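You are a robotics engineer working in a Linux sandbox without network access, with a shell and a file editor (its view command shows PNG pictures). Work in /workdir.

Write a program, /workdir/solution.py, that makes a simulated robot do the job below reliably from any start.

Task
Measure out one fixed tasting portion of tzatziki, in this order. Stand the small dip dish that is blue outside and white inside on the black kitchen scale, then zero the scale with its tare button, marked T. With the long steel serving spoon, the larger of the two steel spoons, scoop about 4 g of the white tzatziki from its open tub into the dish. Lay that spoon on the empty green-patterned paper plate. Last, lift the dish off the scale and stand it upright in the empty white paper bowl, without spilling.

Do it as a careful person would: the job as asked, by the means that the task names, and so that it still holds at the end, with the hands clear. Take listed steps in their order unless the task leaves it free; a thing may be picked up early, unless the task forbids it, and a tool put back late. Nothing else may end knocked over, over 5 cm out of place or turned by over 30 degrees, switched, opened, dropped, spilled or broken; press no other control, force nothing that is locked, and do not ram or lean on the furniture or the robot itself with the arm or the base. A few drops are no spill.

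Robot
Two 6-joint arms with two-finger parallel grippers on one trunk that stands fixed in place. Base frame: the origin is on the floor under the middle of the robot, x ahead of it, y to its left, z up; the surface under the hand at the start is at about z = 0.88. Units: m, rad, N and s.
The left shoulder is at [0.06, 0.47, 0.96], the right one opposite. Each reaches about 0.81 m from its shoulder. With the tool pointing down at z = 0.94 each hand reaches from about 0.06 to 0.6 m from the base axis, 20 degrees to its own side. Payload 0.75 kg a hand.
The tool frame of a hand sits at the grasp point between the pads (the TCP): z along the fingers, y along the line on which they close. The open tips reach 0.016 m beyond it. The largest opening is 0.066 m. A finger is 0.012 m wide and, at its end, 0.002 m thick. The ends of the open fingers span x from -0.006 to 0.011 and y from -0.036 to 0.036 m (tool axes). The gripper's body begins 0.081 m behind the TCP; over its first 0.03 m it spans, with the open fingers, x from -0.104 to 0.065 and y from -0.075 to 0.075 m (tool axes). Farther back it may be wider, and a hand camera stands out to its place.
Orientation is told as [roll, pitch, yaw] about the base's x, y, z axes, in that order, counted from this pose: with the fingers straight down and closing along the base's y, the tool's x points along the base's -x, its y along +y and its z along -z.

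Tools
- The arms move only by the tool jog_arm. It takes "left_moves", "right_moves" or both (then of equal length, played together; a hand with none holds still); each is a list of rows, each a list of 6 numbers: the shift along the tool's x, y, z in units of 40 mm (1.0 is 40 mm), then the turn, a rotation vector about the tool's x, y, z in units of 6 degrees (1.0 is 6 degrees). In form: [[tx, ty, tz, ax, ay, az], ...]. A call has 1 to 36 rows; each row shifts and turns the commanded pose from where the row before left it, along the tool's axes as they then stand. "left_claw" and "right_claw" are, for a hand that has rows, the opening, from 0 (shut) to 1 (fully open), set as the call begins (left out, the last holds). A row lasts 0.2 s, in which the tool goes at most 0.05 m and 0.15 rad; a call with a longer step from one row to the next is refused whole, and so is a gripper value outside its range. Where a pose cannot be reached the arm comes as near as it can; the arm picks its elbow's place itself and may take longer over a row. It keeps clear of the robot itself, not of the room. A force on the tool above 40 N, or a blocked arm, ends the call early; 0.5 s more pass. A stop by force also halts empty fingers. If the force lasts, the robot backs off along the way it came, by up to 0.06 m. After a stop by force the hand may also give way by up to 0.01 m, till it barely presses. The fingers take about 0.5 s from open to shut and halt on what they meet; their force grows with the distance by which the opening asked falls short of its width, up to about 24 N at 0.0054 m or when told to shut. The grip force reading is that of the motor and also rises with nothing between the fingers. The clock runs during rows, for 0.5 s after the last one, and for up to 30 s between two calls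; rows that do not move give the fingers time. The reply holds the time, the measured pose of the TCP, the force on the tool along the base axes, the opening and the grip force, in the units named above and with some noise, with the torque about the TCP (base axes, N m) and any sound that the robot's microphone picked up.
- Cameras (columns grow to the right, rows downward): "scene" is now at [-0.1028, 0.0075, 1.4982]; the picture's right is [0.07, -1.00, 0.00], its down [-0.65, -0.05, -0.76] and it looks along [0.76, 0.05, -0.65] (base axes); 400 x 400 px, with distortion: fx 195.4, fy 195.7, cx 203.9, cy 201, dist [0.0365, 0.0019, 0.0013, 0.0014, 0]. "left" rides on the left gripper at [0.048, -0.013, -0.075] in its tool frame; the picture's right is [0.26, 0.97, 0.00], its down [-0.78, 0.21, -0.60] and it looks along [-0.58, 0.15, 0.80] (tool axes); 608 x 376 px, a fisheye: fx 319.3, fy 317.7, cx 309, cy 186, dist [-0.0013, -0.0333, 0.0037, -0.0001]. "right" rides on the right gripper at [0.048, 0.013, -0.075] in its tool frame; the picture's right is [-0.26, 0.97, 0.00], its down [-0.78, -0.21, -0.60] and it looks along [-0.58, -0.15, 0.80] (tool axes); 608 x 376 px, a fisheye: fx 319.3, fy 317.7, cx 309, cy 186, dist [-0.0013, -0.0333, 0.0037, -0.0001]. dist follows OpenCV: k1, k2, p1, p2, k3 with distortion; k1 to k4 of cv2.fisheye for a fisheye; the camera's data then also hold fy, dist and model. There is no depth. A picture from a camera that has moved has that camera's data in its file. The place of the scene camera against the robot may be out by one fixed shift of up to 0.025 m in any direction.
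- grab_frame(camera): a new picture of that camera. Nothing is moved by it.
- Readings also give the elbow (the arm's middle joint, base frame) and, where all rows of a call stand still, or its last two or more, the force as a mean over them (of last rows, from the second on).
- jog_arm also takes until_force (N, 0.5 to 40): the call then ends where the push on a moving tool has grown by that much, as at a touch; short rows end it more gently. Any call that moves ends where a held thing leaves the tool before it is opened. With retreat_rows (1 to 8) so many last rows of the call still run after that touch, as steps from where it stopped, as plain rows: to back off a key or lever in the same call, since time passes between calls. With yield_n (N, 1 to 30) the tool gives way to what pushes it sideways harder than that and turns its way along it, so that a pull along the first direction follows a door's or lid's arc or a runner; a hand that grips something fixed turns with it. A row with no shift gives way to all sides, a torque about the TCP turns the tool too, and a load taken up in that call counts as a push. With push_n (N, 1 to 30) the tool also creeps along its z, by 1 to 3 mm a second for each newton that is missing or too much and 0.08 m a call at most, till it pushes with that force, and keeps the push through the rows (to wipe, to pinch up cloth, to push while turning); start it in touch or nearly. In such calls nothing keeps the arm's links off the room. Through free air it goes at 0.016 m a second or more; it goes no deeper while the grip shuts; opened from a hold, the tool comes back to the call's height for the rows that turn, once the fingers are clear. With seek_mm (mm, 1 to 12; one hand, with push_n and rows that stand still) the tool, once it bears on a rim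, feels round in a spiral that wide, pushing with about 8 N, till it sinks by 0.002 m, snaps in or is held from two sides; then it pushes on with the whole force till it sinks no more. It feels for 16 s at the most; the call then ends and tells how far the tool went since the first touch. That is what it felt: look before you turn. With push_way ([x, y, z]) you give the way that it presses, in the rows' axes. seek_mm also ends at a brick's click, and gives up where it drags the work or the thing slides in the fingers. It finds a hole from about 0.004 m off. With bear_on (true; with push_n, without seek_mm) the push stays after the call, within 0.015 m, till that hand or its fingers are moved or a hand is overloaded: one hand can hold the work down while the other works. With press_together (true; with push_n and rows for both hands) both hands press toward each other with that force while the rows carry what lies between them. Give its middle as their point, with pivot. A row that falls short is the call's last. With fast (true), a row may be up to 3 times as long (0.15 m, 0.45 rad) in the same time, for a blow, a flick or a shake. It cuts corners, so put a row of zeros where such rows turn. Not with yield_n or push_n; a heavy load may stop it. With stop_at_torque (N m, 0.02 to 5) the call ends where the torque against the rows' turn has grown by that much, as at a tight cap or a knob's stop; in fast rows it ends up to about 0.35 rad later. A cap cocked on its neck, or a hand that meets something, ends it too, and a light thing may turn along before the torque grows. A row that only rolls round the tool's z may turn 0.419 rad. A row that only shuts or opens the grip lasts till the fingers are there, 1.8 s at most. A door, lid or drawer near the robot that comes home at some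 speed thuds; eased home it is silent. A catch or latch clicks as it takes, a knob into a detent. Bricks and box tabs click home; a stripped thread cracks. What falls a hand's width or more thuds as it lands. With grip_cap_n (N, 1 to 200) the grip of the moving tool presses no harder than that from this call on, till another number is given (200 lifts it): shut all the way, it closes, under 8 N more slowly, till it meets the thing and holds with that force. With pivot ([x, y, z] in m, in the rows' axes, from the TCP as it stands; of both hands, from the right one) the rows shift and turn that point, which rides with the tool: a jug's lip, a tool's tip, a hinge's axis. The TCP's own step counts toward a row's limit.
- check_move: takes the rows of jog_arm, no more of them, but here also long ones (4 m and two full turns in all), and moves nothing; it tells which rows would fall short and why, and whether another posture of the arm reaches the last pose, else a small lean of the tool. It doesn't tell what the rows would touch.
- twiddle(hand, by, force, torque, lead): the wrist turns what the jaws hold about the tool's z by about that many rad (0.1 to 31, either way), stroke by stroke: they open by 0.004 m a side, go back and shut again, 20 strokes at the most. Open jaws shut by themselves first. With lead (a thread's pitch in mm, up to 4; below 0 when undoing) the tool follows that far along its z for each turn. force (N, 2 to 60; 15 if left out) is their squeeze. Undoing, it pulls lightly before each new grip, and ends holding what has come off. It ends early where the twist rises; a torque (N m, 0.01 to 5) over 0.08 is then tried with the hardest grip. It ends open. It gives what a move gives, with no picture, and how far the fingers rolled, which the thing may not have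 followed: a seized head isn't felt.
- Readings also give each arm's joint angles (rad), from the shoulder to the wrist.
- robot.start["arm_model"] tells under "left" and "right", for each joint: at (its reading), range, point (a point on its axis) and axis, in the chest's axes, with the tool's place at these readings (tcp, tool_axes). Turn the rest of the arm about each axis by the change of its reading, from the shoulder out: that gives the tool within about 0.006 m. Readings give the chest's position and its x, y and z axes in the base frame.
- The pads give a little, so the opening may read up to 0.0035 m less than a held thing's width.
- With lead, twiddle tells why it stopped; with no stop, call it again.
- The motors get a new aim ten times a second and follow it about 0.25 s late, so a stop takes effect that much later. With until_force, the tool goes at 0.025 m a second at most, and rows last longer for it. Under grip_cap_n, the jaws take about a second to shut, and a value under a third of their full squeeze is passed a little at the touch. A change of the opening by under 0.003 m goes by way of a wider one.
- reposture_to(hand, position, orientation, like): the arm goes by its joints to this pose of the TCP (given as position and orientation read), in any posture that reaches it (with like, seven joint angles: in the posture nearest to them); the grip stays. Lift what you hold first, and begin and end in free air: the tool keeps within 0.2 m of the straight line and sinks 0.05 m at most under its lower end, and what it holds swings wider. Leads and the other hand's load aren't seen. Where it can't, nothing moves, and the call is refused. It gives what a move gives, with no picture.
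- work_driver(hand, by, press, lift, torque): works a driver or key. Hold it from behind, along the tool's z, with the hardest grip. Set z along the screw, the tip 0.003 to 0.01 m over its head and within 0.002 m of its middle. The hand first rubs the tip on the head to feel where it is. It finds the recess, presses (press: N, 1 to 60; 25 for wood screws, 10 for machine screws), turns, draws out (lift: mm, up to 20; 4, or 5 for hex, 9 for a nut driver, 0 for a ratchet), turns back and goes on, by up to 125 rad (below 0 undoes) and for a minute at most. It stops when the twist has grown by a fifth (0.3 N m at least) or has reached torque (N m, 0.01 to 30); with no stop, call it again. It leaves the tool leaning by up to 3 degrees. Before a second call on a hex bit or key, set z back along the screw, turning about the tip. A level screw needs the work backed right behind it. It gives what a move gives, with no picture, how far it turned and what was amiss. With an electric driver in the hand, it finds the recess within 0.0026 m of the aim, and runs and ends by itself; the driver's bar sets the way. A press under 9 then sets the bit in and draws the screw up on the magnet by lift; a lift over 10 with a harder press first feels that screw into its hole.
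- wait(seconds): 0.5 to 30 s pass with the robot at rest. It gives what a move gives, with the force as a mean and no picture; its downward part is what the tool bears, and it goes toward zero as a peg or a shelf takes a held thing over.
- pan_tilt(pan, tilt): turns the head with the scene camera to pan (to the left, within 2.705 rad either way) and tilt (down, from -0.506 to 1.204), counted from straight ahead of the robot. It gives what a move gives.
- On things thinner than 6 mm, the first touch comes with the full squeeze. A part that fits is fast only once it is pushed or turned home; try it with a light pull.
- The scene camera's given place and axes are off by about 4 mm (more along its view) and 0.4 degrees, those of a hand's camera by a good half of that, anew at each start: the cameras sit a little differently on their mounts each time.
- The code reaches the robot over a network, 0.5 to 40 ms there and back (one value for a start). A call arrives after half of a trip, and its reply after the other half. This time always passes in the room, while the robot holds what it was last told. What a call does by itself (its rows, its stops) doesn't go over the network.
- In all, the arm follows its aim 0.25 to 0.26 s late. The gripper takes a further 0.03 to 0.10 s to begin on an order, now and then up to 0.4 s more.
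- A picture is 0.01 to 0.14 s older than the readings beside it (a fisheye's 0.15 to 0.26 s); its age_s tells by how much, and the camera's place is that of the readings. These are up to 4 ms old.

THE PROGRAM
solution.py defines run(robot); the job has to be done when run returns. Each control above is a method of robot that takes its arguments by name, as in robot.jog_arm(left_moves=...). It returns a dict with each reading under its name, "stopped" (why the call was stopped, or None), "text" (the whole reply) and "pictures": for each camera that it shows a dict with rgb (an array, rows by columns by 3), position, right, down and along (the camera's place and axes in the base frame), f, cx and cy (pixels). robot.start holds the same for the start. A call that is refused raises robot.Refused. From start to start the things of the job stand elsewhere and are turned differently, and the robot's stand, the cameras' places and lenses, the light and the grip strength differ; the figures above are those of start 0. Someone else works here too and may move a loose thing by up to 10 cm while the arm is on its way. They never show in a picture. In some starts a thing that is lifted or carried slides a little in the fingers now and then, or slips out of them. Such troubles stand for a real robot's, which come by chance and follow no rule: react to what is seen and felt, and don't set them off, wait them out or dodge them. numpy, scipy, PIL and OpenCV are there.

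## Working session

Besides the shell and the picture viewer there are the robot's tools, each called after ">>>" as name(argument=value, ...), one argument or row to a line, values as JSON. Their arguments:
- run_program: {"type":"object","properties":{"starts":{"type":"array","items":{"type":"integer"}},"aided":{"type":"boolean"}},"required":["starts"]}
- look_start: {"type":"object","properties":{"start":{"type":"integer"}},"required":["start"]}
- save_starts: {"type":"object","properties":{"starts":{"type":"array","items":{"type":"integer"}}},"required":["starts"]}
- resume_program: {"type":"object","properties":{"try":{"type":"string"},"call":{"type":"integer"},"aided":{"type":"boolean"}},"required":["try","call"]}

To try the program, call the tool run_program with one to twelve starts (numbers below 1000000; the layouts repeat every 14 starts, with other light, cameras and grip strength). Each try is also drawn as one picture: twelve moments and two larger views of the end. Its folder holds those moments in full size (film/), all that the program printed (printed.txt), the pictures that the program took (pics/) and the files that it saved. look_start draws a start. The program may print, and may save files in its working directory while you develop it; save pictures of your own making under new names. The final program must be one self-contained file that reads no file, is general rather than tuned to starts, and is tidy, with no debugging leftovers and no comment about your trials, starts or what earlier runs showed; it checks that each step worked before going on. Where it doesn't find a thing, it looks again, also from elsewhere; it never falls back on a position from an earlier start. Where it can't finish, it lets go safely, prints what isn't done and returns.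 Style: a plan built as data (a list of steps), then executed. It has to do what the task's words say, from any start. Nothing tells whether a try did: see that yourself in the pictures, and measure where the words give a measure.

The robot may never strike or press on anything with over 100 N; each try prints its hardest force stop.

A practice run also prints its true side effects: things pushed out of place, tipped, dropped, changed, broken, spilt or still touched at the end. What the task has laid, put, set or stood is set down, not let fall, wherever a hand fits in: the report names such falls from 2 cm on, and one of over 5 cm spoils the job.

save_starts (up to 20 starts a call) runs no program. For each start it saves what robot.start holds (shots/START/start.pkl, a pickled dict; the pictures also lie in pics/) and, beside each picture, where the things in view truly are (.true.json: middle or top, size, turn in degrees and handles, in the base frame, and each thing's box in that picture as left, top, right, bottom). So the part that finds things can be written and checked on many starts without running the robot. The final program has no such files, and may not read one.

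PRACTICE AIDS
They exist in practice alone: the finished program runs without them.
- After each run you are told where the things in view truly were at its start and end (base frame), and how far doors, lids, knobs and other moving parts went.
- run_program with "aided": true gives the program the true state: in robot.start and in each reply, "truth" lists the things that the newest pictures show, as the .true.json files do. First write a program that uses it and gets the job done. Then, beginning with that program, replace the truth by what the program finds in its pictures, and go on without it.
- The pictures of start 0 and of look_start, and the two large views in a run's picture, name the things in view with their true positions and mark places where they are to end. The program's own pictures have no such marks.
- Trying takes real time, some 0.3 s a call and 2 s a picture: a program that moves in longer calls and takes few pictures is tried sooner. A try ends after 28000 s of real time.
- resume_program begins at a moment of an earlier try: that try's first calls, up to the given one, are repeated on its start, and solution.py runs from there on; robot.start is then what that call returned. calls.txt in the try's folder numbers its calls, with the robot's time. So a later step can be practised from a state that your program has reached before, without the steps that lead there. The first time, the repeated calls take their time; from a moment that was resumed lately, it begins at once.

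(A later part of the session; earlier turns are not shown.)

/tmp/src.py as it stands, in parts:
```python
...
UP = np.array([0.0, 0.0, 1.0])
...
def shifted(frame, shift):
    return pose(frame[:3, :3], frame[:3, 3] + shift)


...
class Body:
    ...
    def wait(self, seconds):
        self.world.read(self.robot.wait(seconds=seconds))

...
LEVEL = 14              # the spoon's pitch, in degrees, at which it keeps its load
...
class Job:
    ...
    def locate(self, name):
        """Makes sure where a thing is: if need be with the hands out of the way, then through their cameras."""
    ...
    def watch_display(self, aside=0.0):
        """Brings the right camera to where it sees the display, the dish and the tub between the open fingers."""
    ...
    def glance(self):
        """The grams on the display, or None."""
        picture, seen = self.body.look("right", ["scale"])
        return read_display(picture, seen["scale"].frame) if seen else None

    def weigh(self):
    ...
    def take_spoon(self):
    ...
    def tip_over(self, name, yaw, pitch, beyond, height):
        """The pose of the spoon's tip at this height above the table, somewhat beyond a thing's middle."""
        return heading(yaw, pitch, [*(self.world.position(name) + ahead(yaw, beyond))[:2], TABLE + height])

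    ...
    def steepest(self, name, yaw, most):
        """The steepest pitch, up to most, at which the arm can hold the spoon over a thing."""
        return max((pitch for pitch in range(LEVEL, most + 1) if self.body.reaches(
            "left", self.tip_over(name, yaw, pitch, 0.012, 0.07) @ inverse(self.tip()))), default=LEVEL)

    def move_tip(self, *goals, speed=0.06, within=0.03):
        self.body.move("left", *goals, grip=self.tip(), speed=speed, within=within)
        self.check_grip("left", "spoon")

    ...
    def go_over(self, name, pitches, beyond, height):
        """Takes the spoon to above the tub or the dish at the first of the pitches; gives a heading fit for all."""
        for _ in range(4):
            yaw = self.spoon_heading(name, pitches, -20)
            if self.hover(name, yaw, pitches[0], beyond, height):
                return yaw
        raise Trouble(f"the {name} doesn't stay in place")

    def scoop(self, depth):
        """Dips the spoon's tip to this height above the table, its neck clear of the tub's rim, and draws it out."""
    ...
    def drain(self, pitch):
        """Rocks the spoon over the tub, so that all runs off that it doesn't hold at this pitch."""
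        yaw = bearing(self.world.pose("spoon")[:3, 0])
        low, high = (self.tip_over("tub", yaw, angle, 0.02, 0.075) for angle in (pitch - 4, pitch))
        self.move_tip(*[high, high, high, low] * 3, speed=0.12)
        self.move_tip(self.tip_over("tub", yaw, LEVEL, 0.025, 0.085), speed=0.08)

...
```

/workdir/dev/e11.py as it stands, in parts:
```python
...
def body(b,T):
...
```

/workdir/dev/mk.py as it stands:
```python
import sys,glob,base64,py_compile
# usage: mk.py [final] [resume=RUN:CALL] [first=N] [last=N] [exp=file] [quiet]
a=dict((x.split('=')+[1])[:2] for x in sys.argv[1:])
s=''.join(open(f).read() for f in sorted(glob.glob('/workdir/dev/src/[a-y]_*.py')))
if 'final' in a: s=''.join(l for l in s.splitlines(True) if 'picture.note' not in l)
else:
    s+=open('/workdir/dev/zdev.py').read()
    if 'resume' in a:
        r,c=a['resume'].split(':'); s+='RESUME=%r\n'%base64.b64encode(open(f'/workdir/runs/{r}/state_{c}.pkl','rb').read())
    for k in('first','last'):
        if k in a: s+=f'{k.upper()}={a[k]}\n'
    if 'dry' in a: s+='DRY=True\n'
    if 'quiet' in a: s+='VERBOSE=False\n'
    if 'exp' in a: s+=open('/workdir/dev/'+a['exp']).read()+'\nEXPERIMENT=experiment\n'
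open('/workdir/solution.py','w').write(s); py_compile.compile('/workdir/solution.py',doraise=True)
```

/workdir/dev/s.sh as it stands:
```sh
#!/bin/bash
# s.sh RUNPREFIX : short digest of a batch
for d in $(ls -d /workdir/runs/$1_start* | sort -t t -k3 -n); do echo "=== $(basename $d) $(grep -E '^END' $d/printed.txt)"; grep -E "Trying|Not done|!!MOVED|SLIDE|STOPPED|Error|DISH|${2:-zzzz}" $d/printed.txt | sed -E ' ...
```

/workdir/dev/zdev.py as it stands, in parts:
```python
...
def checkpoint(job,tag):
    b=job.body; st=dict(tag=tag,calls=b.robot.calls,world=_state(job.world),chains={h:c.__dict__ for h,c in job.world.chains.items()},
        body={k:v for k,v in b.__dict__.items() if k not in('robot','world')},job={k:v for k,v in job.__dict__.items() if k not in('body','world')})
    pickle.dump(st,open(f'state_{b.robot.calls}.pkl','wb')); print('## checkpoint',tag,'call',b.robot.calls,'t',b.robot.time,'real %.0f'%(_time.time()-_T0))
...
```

View /workdir/view/a.png

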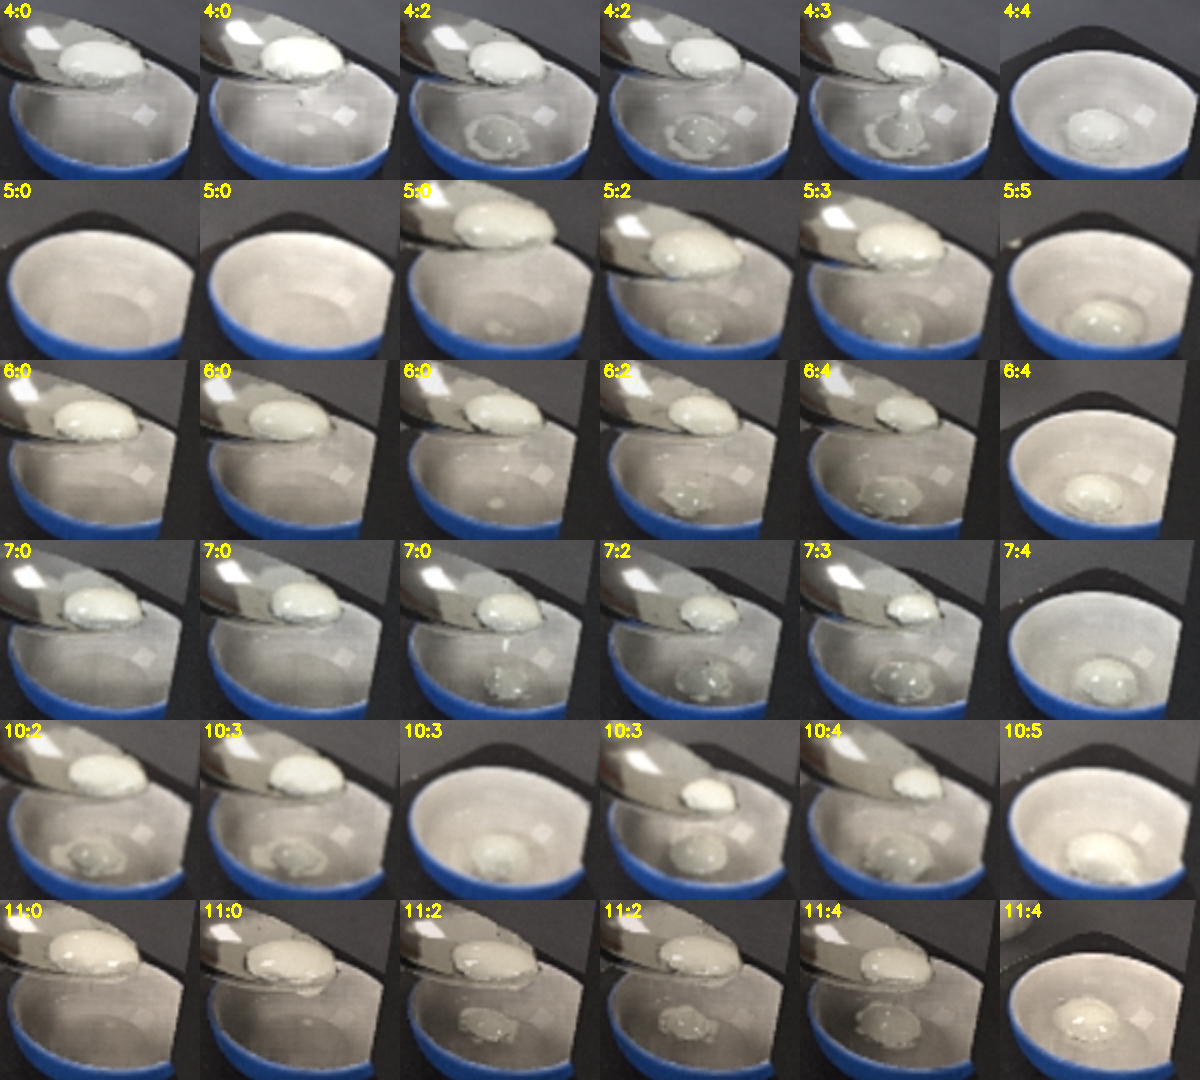

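```bash
cd /workdir/dev; cat > x1.py <<'E'
def dose_exp(job,wanted):
    v=int(abs(job.body.robot.start['pictures']['scene']['position'][0])*1e5)%3
    job.take_spoon(); job.locate('tub'); job.watch_display(); job.scoop(.029)
    p0,dw,stride=[(24,2,.5),(24,0,.75),(28,1,.5)][v]; print('VARIANT',p0,dw,stride)
    job.drain(p0); checkpoint(job,'pour')
    yaw=job.go_over("dish",(LEVEL,38),.012,.072); st=job.steepest("dish",yaw,48); p=p0+1; shown=0; out=[]
    while shown<6 and p<st:
        lo,hi=(job.tip_over("dish",yaw,p-b,.012,.068) for b in(7,0))
        job.move_tip(*[hi]*(1+dw),lo,speed=.11); a=job.glance()
        job.move_tip(shifted(lo,.006*UP),lo,shifted(lo,.006*UP),lo,speed=.04); b=job.glance()
        out.append(f'{p:.1f}:{a}/{b}')
        if (b or 0)>shown: shown=b
        else: p+=stride
    job.move_tip(job.tip_over("dish",yaw,LEVEL,.02,.08)); job.go_over("tub",(LEVEL,35),.025,.085); job.body.wait(1)
    print('SERIES',p0,dw,stride,' '.join(out),'final',job.weigh())
PLAN=[(p[0],dose_exp,4) if 'scoop' in p[0] else p for p in PLAN]
experiment=None
E
python3 mk.py exp=x1.py
```

```text
(no output)
```

>>> run_program(
  starts=[8,9,12,13,14,15,16,17,18],
  aided=true,
)

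```text
start 8: the program ran to its end; ended at 241 s after 189 calls; force stops 0; side effects: none; picture: runs/047_start8/film.png
truly, at the start (base frame, m): dip dish middle [0.264, -0.086, 0.895], turned 157.0 degrees; kitchen scale pan top [0.498, -0.2, 0.898], turned -90.0 degrees; kitchen scale tare button middle [0.394, -0.255, 0.899], slid to -0.0 (shut 0.0, open 0.002); serving spoon middle [0.315, 0.083, 0.89], turned 0.0 degrees; tzatziki tub middle [0.48, 0.0, 0.914], turned -90.0 degrees; paper plate middle [0.352, 0.34, 0.891], turned 63.0 degrees; paper bowl middle [0.31, -0.34, 0.901], turned -90.0 degrees; kitchen scale middle [0.48, -0.2, 0.889], turned -90.0 degrees
truly, at the end (base frame, m): dip dish middle [0.318, -0.334, 0.897], turned 156.0 degrees; kitchen scale pan top [0.498, -0.2, 0.898], turned -90.0 degrees; serving spoon middle [0.324, 0.329, 0.903], turned 27.0 degrees; tzatziki tub middle [0.48, 0.0, 0.914], turned -90.0 degrees; paper plate middle [0.36, 0.344, 0.891], turned 64.0 degrees; paper bowl middle [0.317, -0.337, 0.901], turned -86.0 degrees; kitchen scale middle [0.48, -0.2, 0.889], turned -90.0 degrees
truly, parts that move: kitchen scale tare button slides from 0 (shut) to 2 (open) mm: -0 at the start, -0 to 2 on the way, -0 at the end
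.9, 1.0, -10.5]
    m c184 right n1 to[ 269.1 -328.2  951.6] miss[-0.9 -0.2 -0.4][-0.1 -0.   0.1] w25.6 F[4.3, -0.4, -11.5]
    m c185 right n1 to[ 268.3 -328.5 1010. ] miss[-1.  -0.8  0.7][ 0.2  0.  -0. ] w25.6 F[3.7, 1.1, -9.6]
  !!MOVED paper bowl [ 310. -340.  901.] [7. 3. 0.] -86.0
  L68 c187 t235 right [bowl 0.5] tub:0.96 dish:1.00([-0.6 -0.2  1.1] tilt0/0) scale:0.68
    m c188 right n1 to[ 266.5 -328.8 1060. ] miss[ 0.4  0.5 -1.4][ 0.  -0.1 -0. ] w65.5 F[2.2, 0.9, -9.0]
    m c189 right n1 to[ 270. -420. 1120.] miss[ 3.3 -1.9 -3.1][0.5 0.5 0.3] w65.5 F[-8.7, -0.2, -11.0]
END real 886
.........................................................................................................................................................................................................................................................................................................................................................................................................................................................................................................................................................................................................................................................................................................................................................................................................................................................................................................................................................................................................................................................................................................................................................................................................................................................................................................................................................................................................................................................................................................................................................................................................................................................................................................................................................................................................................................................................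...................................................................................................

start 9: the program ran to its end; ended at 230 s after 180 calls; force stops 0; side effects: none; picture: runs/047_start9/film.png
truly, at the start (base frame, m): dip dish middle [0.324, -0.083, 0.895], turned 135.0 degrees; kitchen scale pan top [0.548, -0.15, 0.898], turned -90.0 degrees; kitchen scale tare button middle [0.444, -0.205, 0.899], slid to -0.0 (shut 0.0, open 0.002); serving spoon middle [0.365, 0.133, 0.89], turned 0.0 degrees; tzatziki tub middle [0.592, 0.086, 0.914], turned -34.0 degrees; paper plate middle [0.389, 0.366, 0.891], turned -97.0 degrees; paper bowl middle [0.36, -0.29, 0.901], turned -90.0 degrees; kitchen scale middle [0.53, -0.15, 0.889], turned -90.0 degrees
truly, at the end (base frame, m): dip dish middle [0.351, -0.291, 0.897], turned 135.0 degrees; kitchen scale pan top [0.548, -0.15, 0.898], turned -90.0 degrees; serving spoon middle [0.359, 0.353, 0.903], turned 28.0 degrees; tzatziki tub middle [0.592, 0.086, 0.914], turned -34.0 degrees; paper plate middle [0.394, 0.369, 0.891], turned -97.0 degrees; paper bowl middle [0.351, -0.292, 0.901], turned -91.0 degrees; kitchen scale middle [0.53, -0.15, 0.889], turned -90.0 degrees
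truly, parts that move: kitchen scale tare button slides from 0 (shut) to 2 (open) mm: -0 at the start, -0 to 2 on the way, -0 at the end
9]
    m c175 right n1 to[ 309.1 -282.9  952.6] miss[-0.8  0.1  0.5][-0.1  0.  -0.3] w25.1 F[2.7, 0.9, -10.1]
    m c176 right n1 to[ 308.3 -282.9 1010. ] miss[-0.4  0.8  1.3][-0.   0.1 -0.2] w25.1 F[2.2, 1.4, -9.1]
  !!MOVED paper bowl [ 360. -290.  901.] [-9. -2.  0.] -91.0
  L64 c178 t224 right plate:1.00 [bowl 0.5] tub:0.95 dish:1.00([-1.  -0.4  0.5] tilt0/0) scale:0.66
    m c179 right n1 to[ 306.1 -282.2 1060. ] miss[ 1.4  0.  -3.2][-0.4 -0.  -0.2] w66.0 F[2.3, 1.5, -8.0]
    m c180 right n1 to[ 270. -420. 1120.] miss[ 2.3 -2.5 -1.5][ 0.5 -0.7  0.1] w66.0 F[1.0, 1.5, -8.9]
END real 995
...............................................................................................................................................................................................................................................................................................................................................................................................................................................................................................................................................................................................................................................................................................................................................................................................................................................................................................................................................................................................................................................................................................................................................................................................................................................................................................................................................................................................................................................................................................................................................................................................................................................................................................................................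.............................................................................................................................................................................................................................................

start 12: the program ran to its end; ended at 307 s after 196 calls; force stops 0; side effects: none; picture: runs/047_start12/film.png
truly, at the start (base frame, m): dip dish middle [0.276, -0.058, 0.895], turned -100.0 degrees; kitchen scale pan top [0.498, -0.1, 0.898], turned -90.0 degrees; kitchen scale tare button middle [0.394, -0.155, 0.899], slid to -0.0 (shut 0.0, open 0.002); serving spoon middle [0.315, 0.183, 0.89], turned 0.0 degrees; tzatziki tub middle [0.525, 0.141, 0.914], turned -98.0 degrees; paper plate middle [0.381, 0.395, 0.891], turned -5.0 degrees; paper bowl middle [0.31, -0.24, 0.901], turned -90.0 degrees; kitchen scale middle [0.48, -0.1, 0.889], turned -90.0 degrees; tzatziki tub lid middle [0.7, 0.15, 0.885], turned -90.0 degrees
truly, at the end (base frame, m): dip dish middle [0.498, -0.099, 0.913], turned -94.0 degrees; kitchen scale pan top [0.498, -0.1, 0.898], turned -90.0 degrees; kitchen scale tare button middle [0.394, -0.155, 0.899], slid to -0.0 (shut 0.0, open 0.002); serving spoon middle [0.264, 0.397, 0.899], turned 22.0 degrees; tzatziki tub middle [0.507, 0.134, 0.914], turned -108.0 degrees; paper plate middle [0.386, 0.389, 0.891], turned -3.0 degrees; paper bowl middle [0.31, -0.24, 0.901], turned -90.0 degrees; kitchen scale middle [0.48, -0.1, 0.889], turned -90.0 degrees
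truly, parts that move: kitchen scale tare button slides from 0 (shut) to 2 (open) mm: -0 at the start, -0 to 2 on the way, -0 at the end
83 c192 t292 right [tub 0.3] dish:0.88([ 0.6 -0.  -0.3] tilt0/0) scale:0.91
  SEARCH right spoon False
    m c193 right n1 to[ 393.4  -87.5 1100. ] miss[ 0.1  3.6 -2.3][-0.3 -0.1 -0.1] w66.0 F[-13.7, -18.5, -13.0]
  L84 c194 t299 right bowl:0.95 [tub 0.8] dish:1.00([ 0.6 -0.1 -0.3] tilt0/0) scale:0.81
  SEARCH right spoon False
    m c195 right n1 to[ 270. -420. 1120.] miss[-3.4 -2.9 -1.4][ 0.9 -0.8 -0.4] w66.0 F[9.3, 3.0, 5.8]
Trying to lay the spoon on the plate: the spoon isn't to be seen.
Not done: lay the spoon on the plate; stand the dish in the bowl; take the hands away.
END real 1082
...............................................................................................................................................................................................................................................................................................................................................................................................................................................................................................................................................................................................................................................................................................................................................................................................................................................................................................................................................................................................................................................................................................................................................................................................................................................................................................................................................................................................................................................................................................................................................................................................................................................................................................................................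.............................................................................................................................................................................................................................................

start 13: the program ran to its end; ended at 219 s after 163 calls; force stops 0; side effects: serving spoon was dropped, not set down; picture: runs/047_start13/film.png
truly, at the start (base frame, m): dip dish middle [0.311, -0.085, 0.895], turned -84.0 degrees; kitchen scale pan top [0.498, -0.15, 0.898], turned -90.0 degrees; kitchen scale tare button middle [0.394, -0.205, 0.899], slid to -0.0 (shut 0.0, open 0.002); serving spoon middle [0.315, 0.133, 0.89], turned 0.0 degrees; tzatziki tub middle [0.522, 0.028, 0.914], turned 81.0 degrees; paper plate middle [0.415, 0.321, 0.891], turned -90.0 degrees; paper bowl middle [0.31, -0.29, 0.901], turned -90.0 degrees; kitchen scale middle [0.48, -0.15, 0.889], turned -90.0 degrees
truly, at the end (base frame, m): dip dish middle [0.496, -0.151, 0.913], turned -87.0 degrees; kitchen scale pan top [0.498, -0.15, 0.898], turned -90.0 degrees; kitchen scale tare button middle [0.394, -0.205, 0.899], slid to -0.0 (shut 0.0, open 0.002); serving spoon middle [0.408, 0.251, 0.895], turned -71.0 degrees; tzatziki tub middle [0.522, 0.028, 0.914], turned 81.0 degrees; paper plate middle [0.398, 0.341, 0.896], turned -85.0 degrees; paper bowl middle [0.31, -0.29, 0.901], turned -90.0 degrees; kitchen scale middle [0.48, -0.15, 0.889], turned -90.0 degrees
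truly, parts that move: kitchen scale tare button slides from 0 (shut) to 2 (open) mm: -0 at the start, -0 to 2 on the way, -0 at the end
0.2] tilt0/0) scale:0.89
  SEARCH right plate False
    m c160 right n1 to[ 393.4  -87.5 1100. ] miss[-0.4  2.2  0.6][-0.2 -0.4  0.2] w66.1 F[-14.5, -21.4, -15.6]
  L63 c161 t214 right bowl:1.00 tub:0.98 dish:0.93([ 0.6  0.4 -0.2] tilt0/0) scale:0.81 [spoon 0.4](tip[72.2 41.9  0.3] yaw72.0 pitch-0.0/2)
  SEARCH right plate False
    m c162 right n1 to[ 270. -420. 1120.] miss[-3.8 -1.8 -1.3][ 1.  -1.1  0. ] w66.1 F[7.9, 2.4, 5.7]
Trying to lay the spoon on the plate: the plate isn't to be seen.
Not done: lay the spoon on the plate; stand the dish in the bowl; take the hands away.
END real 978
...............................................................................................................................................................................................................................................................................................................................................................................................................................................................................................................................................................................................................................................................................................................................................................................................................................................................................................................................................................................................................................................................................................................................................................................................................................................................................................................................................................................................................................................................................................................................................................................................................................................................................................................................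.............................................................................................................................................................................................................................................

start 14: the program ran to its end; ended at 391 s after 284 calls; force stops 0; side effects: serving spoon was dropped, not set down; picture: runs/047_start14/film.png
truly, at the start (base frame, m): dip dish middle [0.316, -0.06, 0.895], turned 111.0 degrees; kitchen scale pan top [0.548, -0.15, 0.898], turned -90.0 degrees; kitchen scale tare button middle [0.444, -0.205, 0.899], slid to -0.0 (shut 0.0, open 0.002); serving spoon middle [0.365, 0.133, 0.89], turned 0.0 degrees; tzatziki tub middle [0.544, 0.027, 0.914], turned -4.0 degrees; paper plate middle [0.368, 0.309, 0.891], turned 1.0 degrees; paper bowl middle [0.36, -0.29, 0.901], turned -90.0 degrees; kitchen scale middle [0.53, -0.15, 0.889], turned -90.0 degrees
truly, at the end (base frame, m): dip dish middle [0.548, -0.148, 0.913], turned 112.0 degrees; kitchen scale pan top [0.548, -0.15, 0.898], turned -90.0 degrees; kitchen scale tare button middle [0.444, -0.205, 0.899], slid to -0.0 (shut 0.0, open 0.002); serving spoon middle [0.549, 0.086, 0.954], turned -94.0 degrees; tzatziki tub middle [0.543, 0.013, 0.914], turned -17.0 degrees; paper plate middle [0.368, 0.309, 0.891], turned 1.0 degrees; paper bowl middle [0.36, -0.29, 0.901], turned -90.0 degrees; kitchen scale middle [0.53, -0.15, 0.889], turned -90.0 degrees
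truly, parts that move: kitchen scale tare button slides from 0 (shut) to 2 (open) mm: -0 at the start, -0 to 2 on the way, -0 at the end
ene plate:1.00 bowl:1.00 [tub 1.0] dish:1.00([ 0.2  0.6 -0.5] tilt0/0) scale:0.81 [spoon 1.0](tip[16.6 76.2 10.2] yaw-27.6 pitch-0.1/33)
  SEARCH scene spoon (array([642.9, 140.9, 880. ]), array([ 18. , -18.7,   0.1]))
Trying to lay the spoon on the plate: the left arm can't reach there.
    m c283 left n1 to[ 491.   224.6 1060. ] miss[-0.1 -0.1  0.1][-0.1 -0.1  0.1] w65.8 F[24.1, -14.8, 9.9]
    m c284 left n1 to[ 270.  420. 1120.] miss[-4.4  3.9 -1.3][-0.2 -1.   0.2] w65.8 F[9.7, -3.9, 7.2]
Not done: lay the spoon on the plate; stand the dish in the bowl; take the hands away.
END real 1444
...............................................................................................................................................................................................................................................................................................................................................................................................................................................................................................................................................................................................................................................................................................................................................................................................................................................................................................................................................................................................................................................................................................................................................................................................................................................................................................................................................................................................................................................................................................................................................................................................................................................................................................................................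.............................................................................................................................................................................................................................................

start 15: the program ran to its end; ended at 219 s after 167 calls; force stops 0; side effects: none; picture: runs/047_start15/film.png
truly, at the start (base frame, m): dip dish middle [0.302, -0.028, 0.895], turned 179.0 degrees; kitchen scale pan top [0.498, -0.15, 0.898], turned -90.0 degrees; kitchen scale tare button middle [0.394, -0.205, 0.899], slid to -0.0 (shut 0.0, open 0.002); serving spoon middle [0.315, 0.133, 0.89], turned 0.0 degrees; tzatziki tub middle [0.496, 0.02, 0.914], turned 97.0 degrees; paper plate middle [0.371, 0.425, 0.891], turned -17.0 degrees; paper bowl middle [0.31, -0.29, 0.901], turned -90.0 degrees; kitchen scale middle [0.48, -0.15, 0.889], turned -90.0 degrees
truly, at the end (base frame, m): dip dish middle [0.31, -0.288, 0.897], turned 178.0 degrees; kitchen scale pan top [0.498, -0.15, 0.898], turned -90.0 degrees; kitchen scale tare button middle [0.394, -0.205, 0.899], slid to -0.0 (shut 0.0, open 0.002); serving spoon middle [0.334, 0.396, 0.902], turned 39.0 degrees; tzatziki tub middle [0.496, 0.02, 0.914], turned 97.0 degrees; paper plate middle [0.377, 0.43, 0.891], turned -16.0 degrees; paper bowl middle [0.304, -0.29, 0.901], turned -89.0 degrees; kitchen scale middle [0.48, -0.15, 0.889], turned -90.0 degrees
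truly, parts that move: kitchen scale tare button slides from 0 (shut) to 2 (open) mm: -0 at the start, -0 to 2 on the way, -0 at the end

    m c162 right n1 to[ 261.7 -285.1  950.8] miss[ 0.4  2.3 -0.2][-0.   0.1 -0.1] w25.1 F[3.0, 0.8, -9.2]
    m c163 right n1 to[ 262.  -282.9 1010. ] miss[-0.8 -0.5 -2.2][-0.  -0.1  0.2] w25.1 F[3.1, 2.0, -8.7]
  !!MOVED paper bowl [ 310. -290.  901.] [-6.  0.  0.] -89.0
  L56 c165 t215 right plate:0.77 [bowl 0.5] tub:0.91 dish:1.00([-1.4  0.4  0.5] tilt0/0) scale:0.69
    m c166 right n1 to[ 259.4 -284.2 1060. ] miss[-0.4 -0.3 -0.4][-0.1 -0.   0.1] w66.0 F[0.5, 2.6, -8.3]
    m c167 right n1 to[ 270. -420. 1120.] miss[ 1.5 -0.1 -2.7][ 0.5  0.5 -0. ] w66.0 F[-8.0, -1.1, -10.2]
END real 771
...............................................................................................................................................................................................................................................................................................................................................................................................................................................................................................................................................................................................................................................................................................................................................................................................................................................................................................................................................................................................................................................................................................................................................................................................................................................................................................................................................................................................................................................................................................................................................................................................................................................................................................................................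.............................................................................................................................................................................................................................................

start 16: the program ran to its end; ended at 230 s after 170 calls; force stops 0; side effects: none; picture: runs/047_start16/film.png
truly, at the start (base frame, m): dip dish middle [0.287, -0.058, 0.895], turned 33.0 degrees; kitchen scale pan top [0.498, -0.2, 0.898], turned -90.0 degrees; kitchen scale tare button middle [0.394, -0.255, 0.899], slid to -0.0 (shut 0.0, open 0.002); serving spoon middle [0.315, 0.083, 0.89], turned 0.0 degrees; tzatziki tub middle [0.536, 0.029, 0.914], turned 83.0 degrees; paper plate middle [0.383, 0.314, 0.891], turned -82.0 degrees; paper bowl middle [0.31, -0.34, 0.901], turned -90.0 degrees; kitchen scale middle [0.48, -0.2, 0.889], turned -90.0 degrees
truly, at the end (base frame, m): dip dish middle [0.314, -0.337, 0.897], turned 27.0 degrees; kitchen scale pan top [0.498, -0.2, 0.898], turned -90.0 degrees; serving spoon middle [0.354, 0.297, 0.903], turned 30.0 degrees; tzatziki tub middle [0.536, 0.029, 0.914], turned 83.0 degrees; paper plate middle [0.388, 0.317, 0.891], turned -82.0 degrees; paper bowl middle [0.309, -0.338, 0.901], turned -88.0 degrees; kitchen scale middle [0.48, -0.2, 0.889], turned -90.0 degrees
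truly, parts that move: kitchen scale tare button slides from 0 (shut) to 2 (open) mm: -0 at the start, -0 to 2 on the way, -0 at the end
] miss[-0.3 -0.2  0.6][ 0.2  0.1 -0.1] w25.5 F[-0.1, -0.2, -11.2]
    m c165 right n1 to[ 262.4 -328.8  952.1] miss[ 0.7 -0.   1.3][ 0.  -0.2 -0.1] w25.3 F[2.0, -1.5, -10.3]
    m c166 right n1 to[ 263.  -328.8 1010. ] miss[-0.8  0.  -1.1][0.  0.5 0.2] w25.3 F[-0.6, 2.4, -10.4]
  L58 c168 t224 right plate:0.85 bowl:0.96 tub:0.91 dish:1.00([ 0.2 -1.1  0.3] tilt0/0) scale:0.67
    m c169 right n1 to[ 261.7 -330.2 1060. ] miss[-1.1  0.4 -3.3][-0.1 -0.3 -0.2] w65.5 F[2.1, -0.6, -9.5]
    m c170 right n1 to[ 270. -420. 1120.] miss[ 2. -1. -1.][0.7 0.6 0.4] w65.5 F[-9.7, -0.5, -11.4]
END real 1072
...............................................................................................................................................................................................................................................................................................................................................................................................................................................................................................................................................................................................................................................................................................................................................................................................................................................................................................................................................................................................................................................................................................................................................................................................................................................................................................................................................................................................................................................................................................................................................................................................................................................................................................................................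.............................................................................................................................................................................................................................................

start 17: the program ran to its end; ended at 258 s after 201 calls; force stops 0; side effects: none; picture: runs/047_start17/film.png
truly, at the start (base frame, m): dip dish middle [0.268, 0.035, 0.895], turned -114.0 degrees; kitchen scale pan top [0.498, -0.1, 0.898], turned -90.0 degrees; kitchen scale tare button middle [0.394, -0.155, 0.899], slid to -0.0 (shut 0.0, open 0.002); serving spoon middle [0.315, 0.183, 0.89], turned 0.0 degrees; tzatziki tub middle [0.51, 0.067, 0.914], turned -167.0 degrees; paper plate middle [0.396, 0.373, 0.891], turned -178.0 degrees; paper bowl middle [0.31, -0.24, 0.901], turned -90.0 degrees; kitchen scale middle [0.48, -0.1, 0.889], turned -90.0 degrees; tzatziki tub lid middle [0.7, 0.15, 0.885], turned -90.0 degrees
truly, at the end (base frame, m): dip dish middle [0.307, -0.238, 0.897], turned -119.0 degrees; kitchen scale pan top [0.498, -0.1, 0.898], turned -90.0 degrees; kitchen scale tare button middle [0.394, -0.155, 0.899], slid to -0.0 (shut 0.0, open 0.002); serving spoon middle [0.369, 0.356, 0.903], turned 30.0 degrees; tzatziki tub middle [0.51, 0.067, 0.914], turned -167.0 degrees; paper plate middle [0.402, 0.376, 0.891], turned -178.0 degrees; paper bowl middle [0.304, -0.241, 0.901], turned -91.0 degrees; kitchen scale middle [0.48, -0.1, 0.889], turned -90.0 degrees
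truly, parts that move: kitchen scale tare button slides from 0 (shut) to 2 (open) mm: -0 at the start, -0 to 0.9 on the way, -0 at the end
0.2 -0.4 -0.7][ 0.  -0.1 -0.2] w25.2 F[2.2, 0.3, -11.2]
    m c197 right n1 to[ 262.6 -239.9 1010. ] miss[-1.1  1.9 -0.1][0.2 0.2 0.4] w25.2 F[-0.4, 2.2, -9.7]
  !!MOVED paper bowl [ 310. -240.  901.] [-6. -1.  0.] -91.0
  L72 c199 t251 right plate:0.99 [bowl 0.5] tub:0.99 dish:1.00([-3.7  1.4  1.1] tilt0/0) scale:0.71 spoon:0.76(tip[10.8 -3.2  0.2] yaw-1.8 pitch6.1/6)
    m c200 right n1 to[ 260.4 -238.8 1060. ] miss[ 0.2 -0.2 -0.9][-0.1  0.  -0.2] w65.6 F[-0.5, 2.3, -8.7]
    m c201 right n1 to[ 270. -420. 1120.] miss[ 3.  -3.  -3.3][ 0.4  0.5 -0.6] w65.6 F[-9.2, -0.4, -10.1]
END real 1085
.............................................................................................................................................................................................................................................................................................................................................................................................................................................................................................................................................................................................................................................................................................................................................................................................................................................................................................................................................................................................................................................................................................................................................................................................................................................................................................................................................................................................................................................................................................................................................................................................................................................................................................................................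...............................................................................................................................................................................................................................................

start 18: the program ran to its end; ended at 360 s after 238 calls; force stops 0; side effects: none; picture: runs/047_start18/film.png
truly, at the start (base frame, m): dip dish middle [0.265, -0.018, 0.895], turned -133.0 degrees; kitchen scale pan top [0.498, -0.15, 0.898], turned -90.0 degrees; kitchen scale tare button middle [0.394, -0.205, 0.899], slid to -0.0 (shut 0.0, open 0.002); serving spoon middle [0.315, 0.133, 0.89], turned 0.0 degrees; tzatziki tub middle [0.535, 0.073, 0.914], turned 0.0 degrees; paper plate middle [0.36, 0.418, 0.891], turned -116.0 degrees; paper bowl middle [0.31, -0.29, 0.901], turned -90.0 degrees; kitchen scale middle [0.48, -0.15, 0.889], turned -90.0 degrees; tzatziki tub lid middle [0.7, 0.1, 0.885], turned -90.0 degrees
truly, at the end (base frame, m): dip dish middle [0.496, -0.149, 0.913], turned -134.0 degrees; kitchen scale pan top [0.498, -0.15, 0.898], turned -90.0 degrees; kitchen scale tare button middle [0.394, -0.205, 0.899], slid to -0.0 (shut 0.0, open 0.002); serving spoon middle [0.535, 0.147, 0.953], turned -90.0 degrees; tzatziki tub middle [0.535, 0.072, 0.914], turned -2.0 degrees; paper plate middle [0.36, 0.418, 0.891], turned -116.0 degrees; paper bowl middle [0.31, -0.29, 0.901], turned -90.0 degrees; kitchen scale middle [0.48, -0.15, 0.889], turned -90.0 degrees
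truly, parts that move: kitchen scale tare button slides from 0 (shut) to 2 (open) mm: -0 at the start, -0 to 2 on the way, -0 at the end
.2 pitch-0.0/32)
  SEARCH left spoon False
  L95 c235 t347 scene plate:1.00 bowl:1.00 tub:0.76 dish:0.97([ 0.8  0.4 -0.4] tilt0/0) scale:0.81 [spoon 0.9](tip[14.2 72.7  9. ] yaw-32.3 pitch-0.0/32)
  SEARCH scene spoon False
Trying to lay the spoon on the plate: the spoon isn't where it was.
    m c237 left n1 to[ 511.9  257.9 1060. ] miss[ 4.1  0.4 -3.4][0.2 0.3 0.2] w66.0 F[-5.1, 1.2, -9.8]
    m c238 left n1 to[ 270.  420. 1120.] miss[-4.2  1.3  0.8][-1.  -1.6 -0.2] w66.0 F[10.3, -4.2, 8.0]
Not done: lay the spoon on the plate; stand the dish in the bowl; take the hands away.
END real 1265
...............................................................................................................................................................................................................................................................................................................................................................................................................................................................................................................................................................................................................................................................................................................................................................................................................................................................................................................................................................................................................................................................................................................................................................................................................................................................................................................................................................................................................................................................................................................................................................................................................................................................................................................................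.............................................................................................................................................................................................................................................
```

```bash
cd /workdir/dev; ./s.sh 047 zzzz 8; grep -h SERIES ../runs/047_*/printed.txt | sort
```

```text
=== 047_start8 END real 886
 SLIDE spoon left camera
 !!MOVED paper plate [352. 340. 891.] [8. 4. 0.] 64.0
 !!MOVED paper bowl [310. -340. 901.] [7. 3. 0.] -86.0
=== 047_start9 END real 995
 !!MOVED paper plate [389. 366. 891.] [5. 3. 0.] -97.0
 SLIDE dish right camera
 !!MOVED paper bowl [360. -290. 901.] [-9. -2. 0.] -91.0
=== 047_start12 END real 1082
 SLIDE spoon left camera
 SLIDE spoon left camera
 SLIDE spoon left camera
 !!MOVED tzatziki tub [525. 141. 914.] [-18. -7. 0.] -108.0
Trying to lay the spoon on the plate: the spoon isn't in the fingers.
 STOPPED 144 stopped in row 12 (left hand): the held thing left the tool; the commanded pose is now the measured one
 !!MOVED paper plate [381. 395. 891.] [5. -6. 0.] -3.0
Trying to lay the spoon on the plate: the spoon isn't to be seen.
=== 047_start13 END real 978
 SLIDE spoon left camera
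 SLIDE spoon left camera
 SLIDE spoon left camera
 STOPPED 119 stopped in row 13 (left hand): the held thing left the tool; the commanded pose is now the measured one
Trying to lay the spoon on the plate: the left arm didn't finish its move (stopped in row 13 (left hand): the held thing left the tool; the commanded pose is now the meas
 !!MOVED paper plate [415. 321. 891.] [-17. 20. 5.] -85.0
Trying to lay the spoon on the plate: the plate isn't to be seen.
Trying to lay the spoon on the plate: the plate isn't to be seen.
=== 047_start14 END real 1444
 !!MOVED serving spoon [365. 133. 890.] [58. -22. 1.] -3.0
 !!MOVED serving spoon [423. 111. 891.] [11. -2. 0.] -3.0
 !!MOVED serving spoon [434. 109. 891.] [-76. 11. -1.] 0.0
 SLIDE spoon left camera
 SLIDE spoon left camera
 STOPPED 215 stopped in row 8 (left hand): the held thing left the tool; the commanded pose is now the measured one
Trying to give what is left on the spoon back to the tub: the left arm didn't finish its move (stopped in row 8 (left hand): the held thing left the tool; the commanded p
Trying to lay the spoon on the plate: the left arm can't reach there.
=== 047_start15 END real 771
 !!MOVED paper plate [371. 425. 891.] [6. 5. 0.] -16.0
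 !!MOVED paper bowl [310. -290. 901.] [-6. 0. 0.] -89.0
=== 047_start16 END real 1072
 !!MOVED paper plate [383. 314. 891.] [5. 3. 0.] -82.0
=== 047_start17 END real 1085
 SLIDE spoon left camera
 !!MOVED paper plate [396. 373. 891.] [6. 3. 0.] -178.0
 !!MOVED paper bowl [310. -240. 901.] [-6. -1. 0.] -91.0
=== 047_start18 END real 1265
 !!MOVED serving spoon [315. 133. 890.] [34. 37. 1.] 5.0
 !!MOVED serving spoon [349. 170. 891.] [30. 27. 0.] 9.0
 !!MOVED serving spoon [379. 197. 891.] [-72. 1. -1.] -1.0
 SLIDE spoon left camera
 STOPPED 177 stopped in row 3 (left hand): the held thing left the tool; the commanded pose is now the measured one
Trying to lay the spoon on the plate: the left arm didn't finish its move (stopped in row 3 (left hand): the held thing left the tool; the commanded pose is now the measu
Trying to lay the spoon on the plate: the spoon isn't where it was.
Trying to lay the spoon on the plate: the left arm can't reach there.
SERIES 24 0 0.75 25.0:0/0 25.8:0/0 26.5:0/0 27.2:0/0 28.0:0/0 28.8:0/0 29.5:0/0 30.2:0/0 31.0:0/0 31.8:0/0 32.5:0/0 33.2:0/0 34.0:0/0 34.8:0/0 35.5:0/0 36.2:2/2 36.2:3/4 36.2:5/None 37.0:None/7 final 7
SERIES 24 0 0.75 25.0:0/0 25.8:0/0 26.5:0/0 27.2:0/0 28.0:0/0 28.8:0/0 29.5:0/0 30.2:0/3 30.2:3/3 31.0:3/7 final 6
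SERIES 24 0 0.75 25.0:0/0 25.8:0/0 26.5:0/0 27.2:0/0 28.0:0/0 28.8:0/0 29.5:2/0 30.2:3/3 30.2:3/None 31.0:4/5 31.0:5/6 final 6
SERIES 24 0 0.75 25.0:0/0 25.8:0/0 26.5:0/0 27.2:0/0 28.0:0/0 28.8:0/0 29.5:2/2 29.5:2/0 30.2:2/3 30.2:3/4 30.2:4/6 final 5
SERIES 24 0 0.75 25.0:0/0 25.8:0/0 26.5:2/0 27.2:2/2 27.2:2/0 28.0:2/4 28.0:4/4 28.8:4/4 29.5:4/6 final 8
SERIES 24 2 0.5 25.0:0/2 25.0:2/2 25.5:2/2 26.0:2/3 26.0:3/3 26.5:3/3 27.0:4/4 27.0:4/4 27.5:5/6 final 8
SERIES 28 1 0.5 29.0:0/0 29.5:0/2 29.5:2/0 30.0:3/0 30.5:3/7 final 6
SERIES 28 1 0.5 29.0:0/0 29.5:0/2 29.5:2/2 30.0:2/0 30.5:4/8 final 6
SERIES 28 1 0.5 29.0:0/0 29.5:2/3 29.5:3/4 29.5:4/0 30.0:4/6 final 7
```

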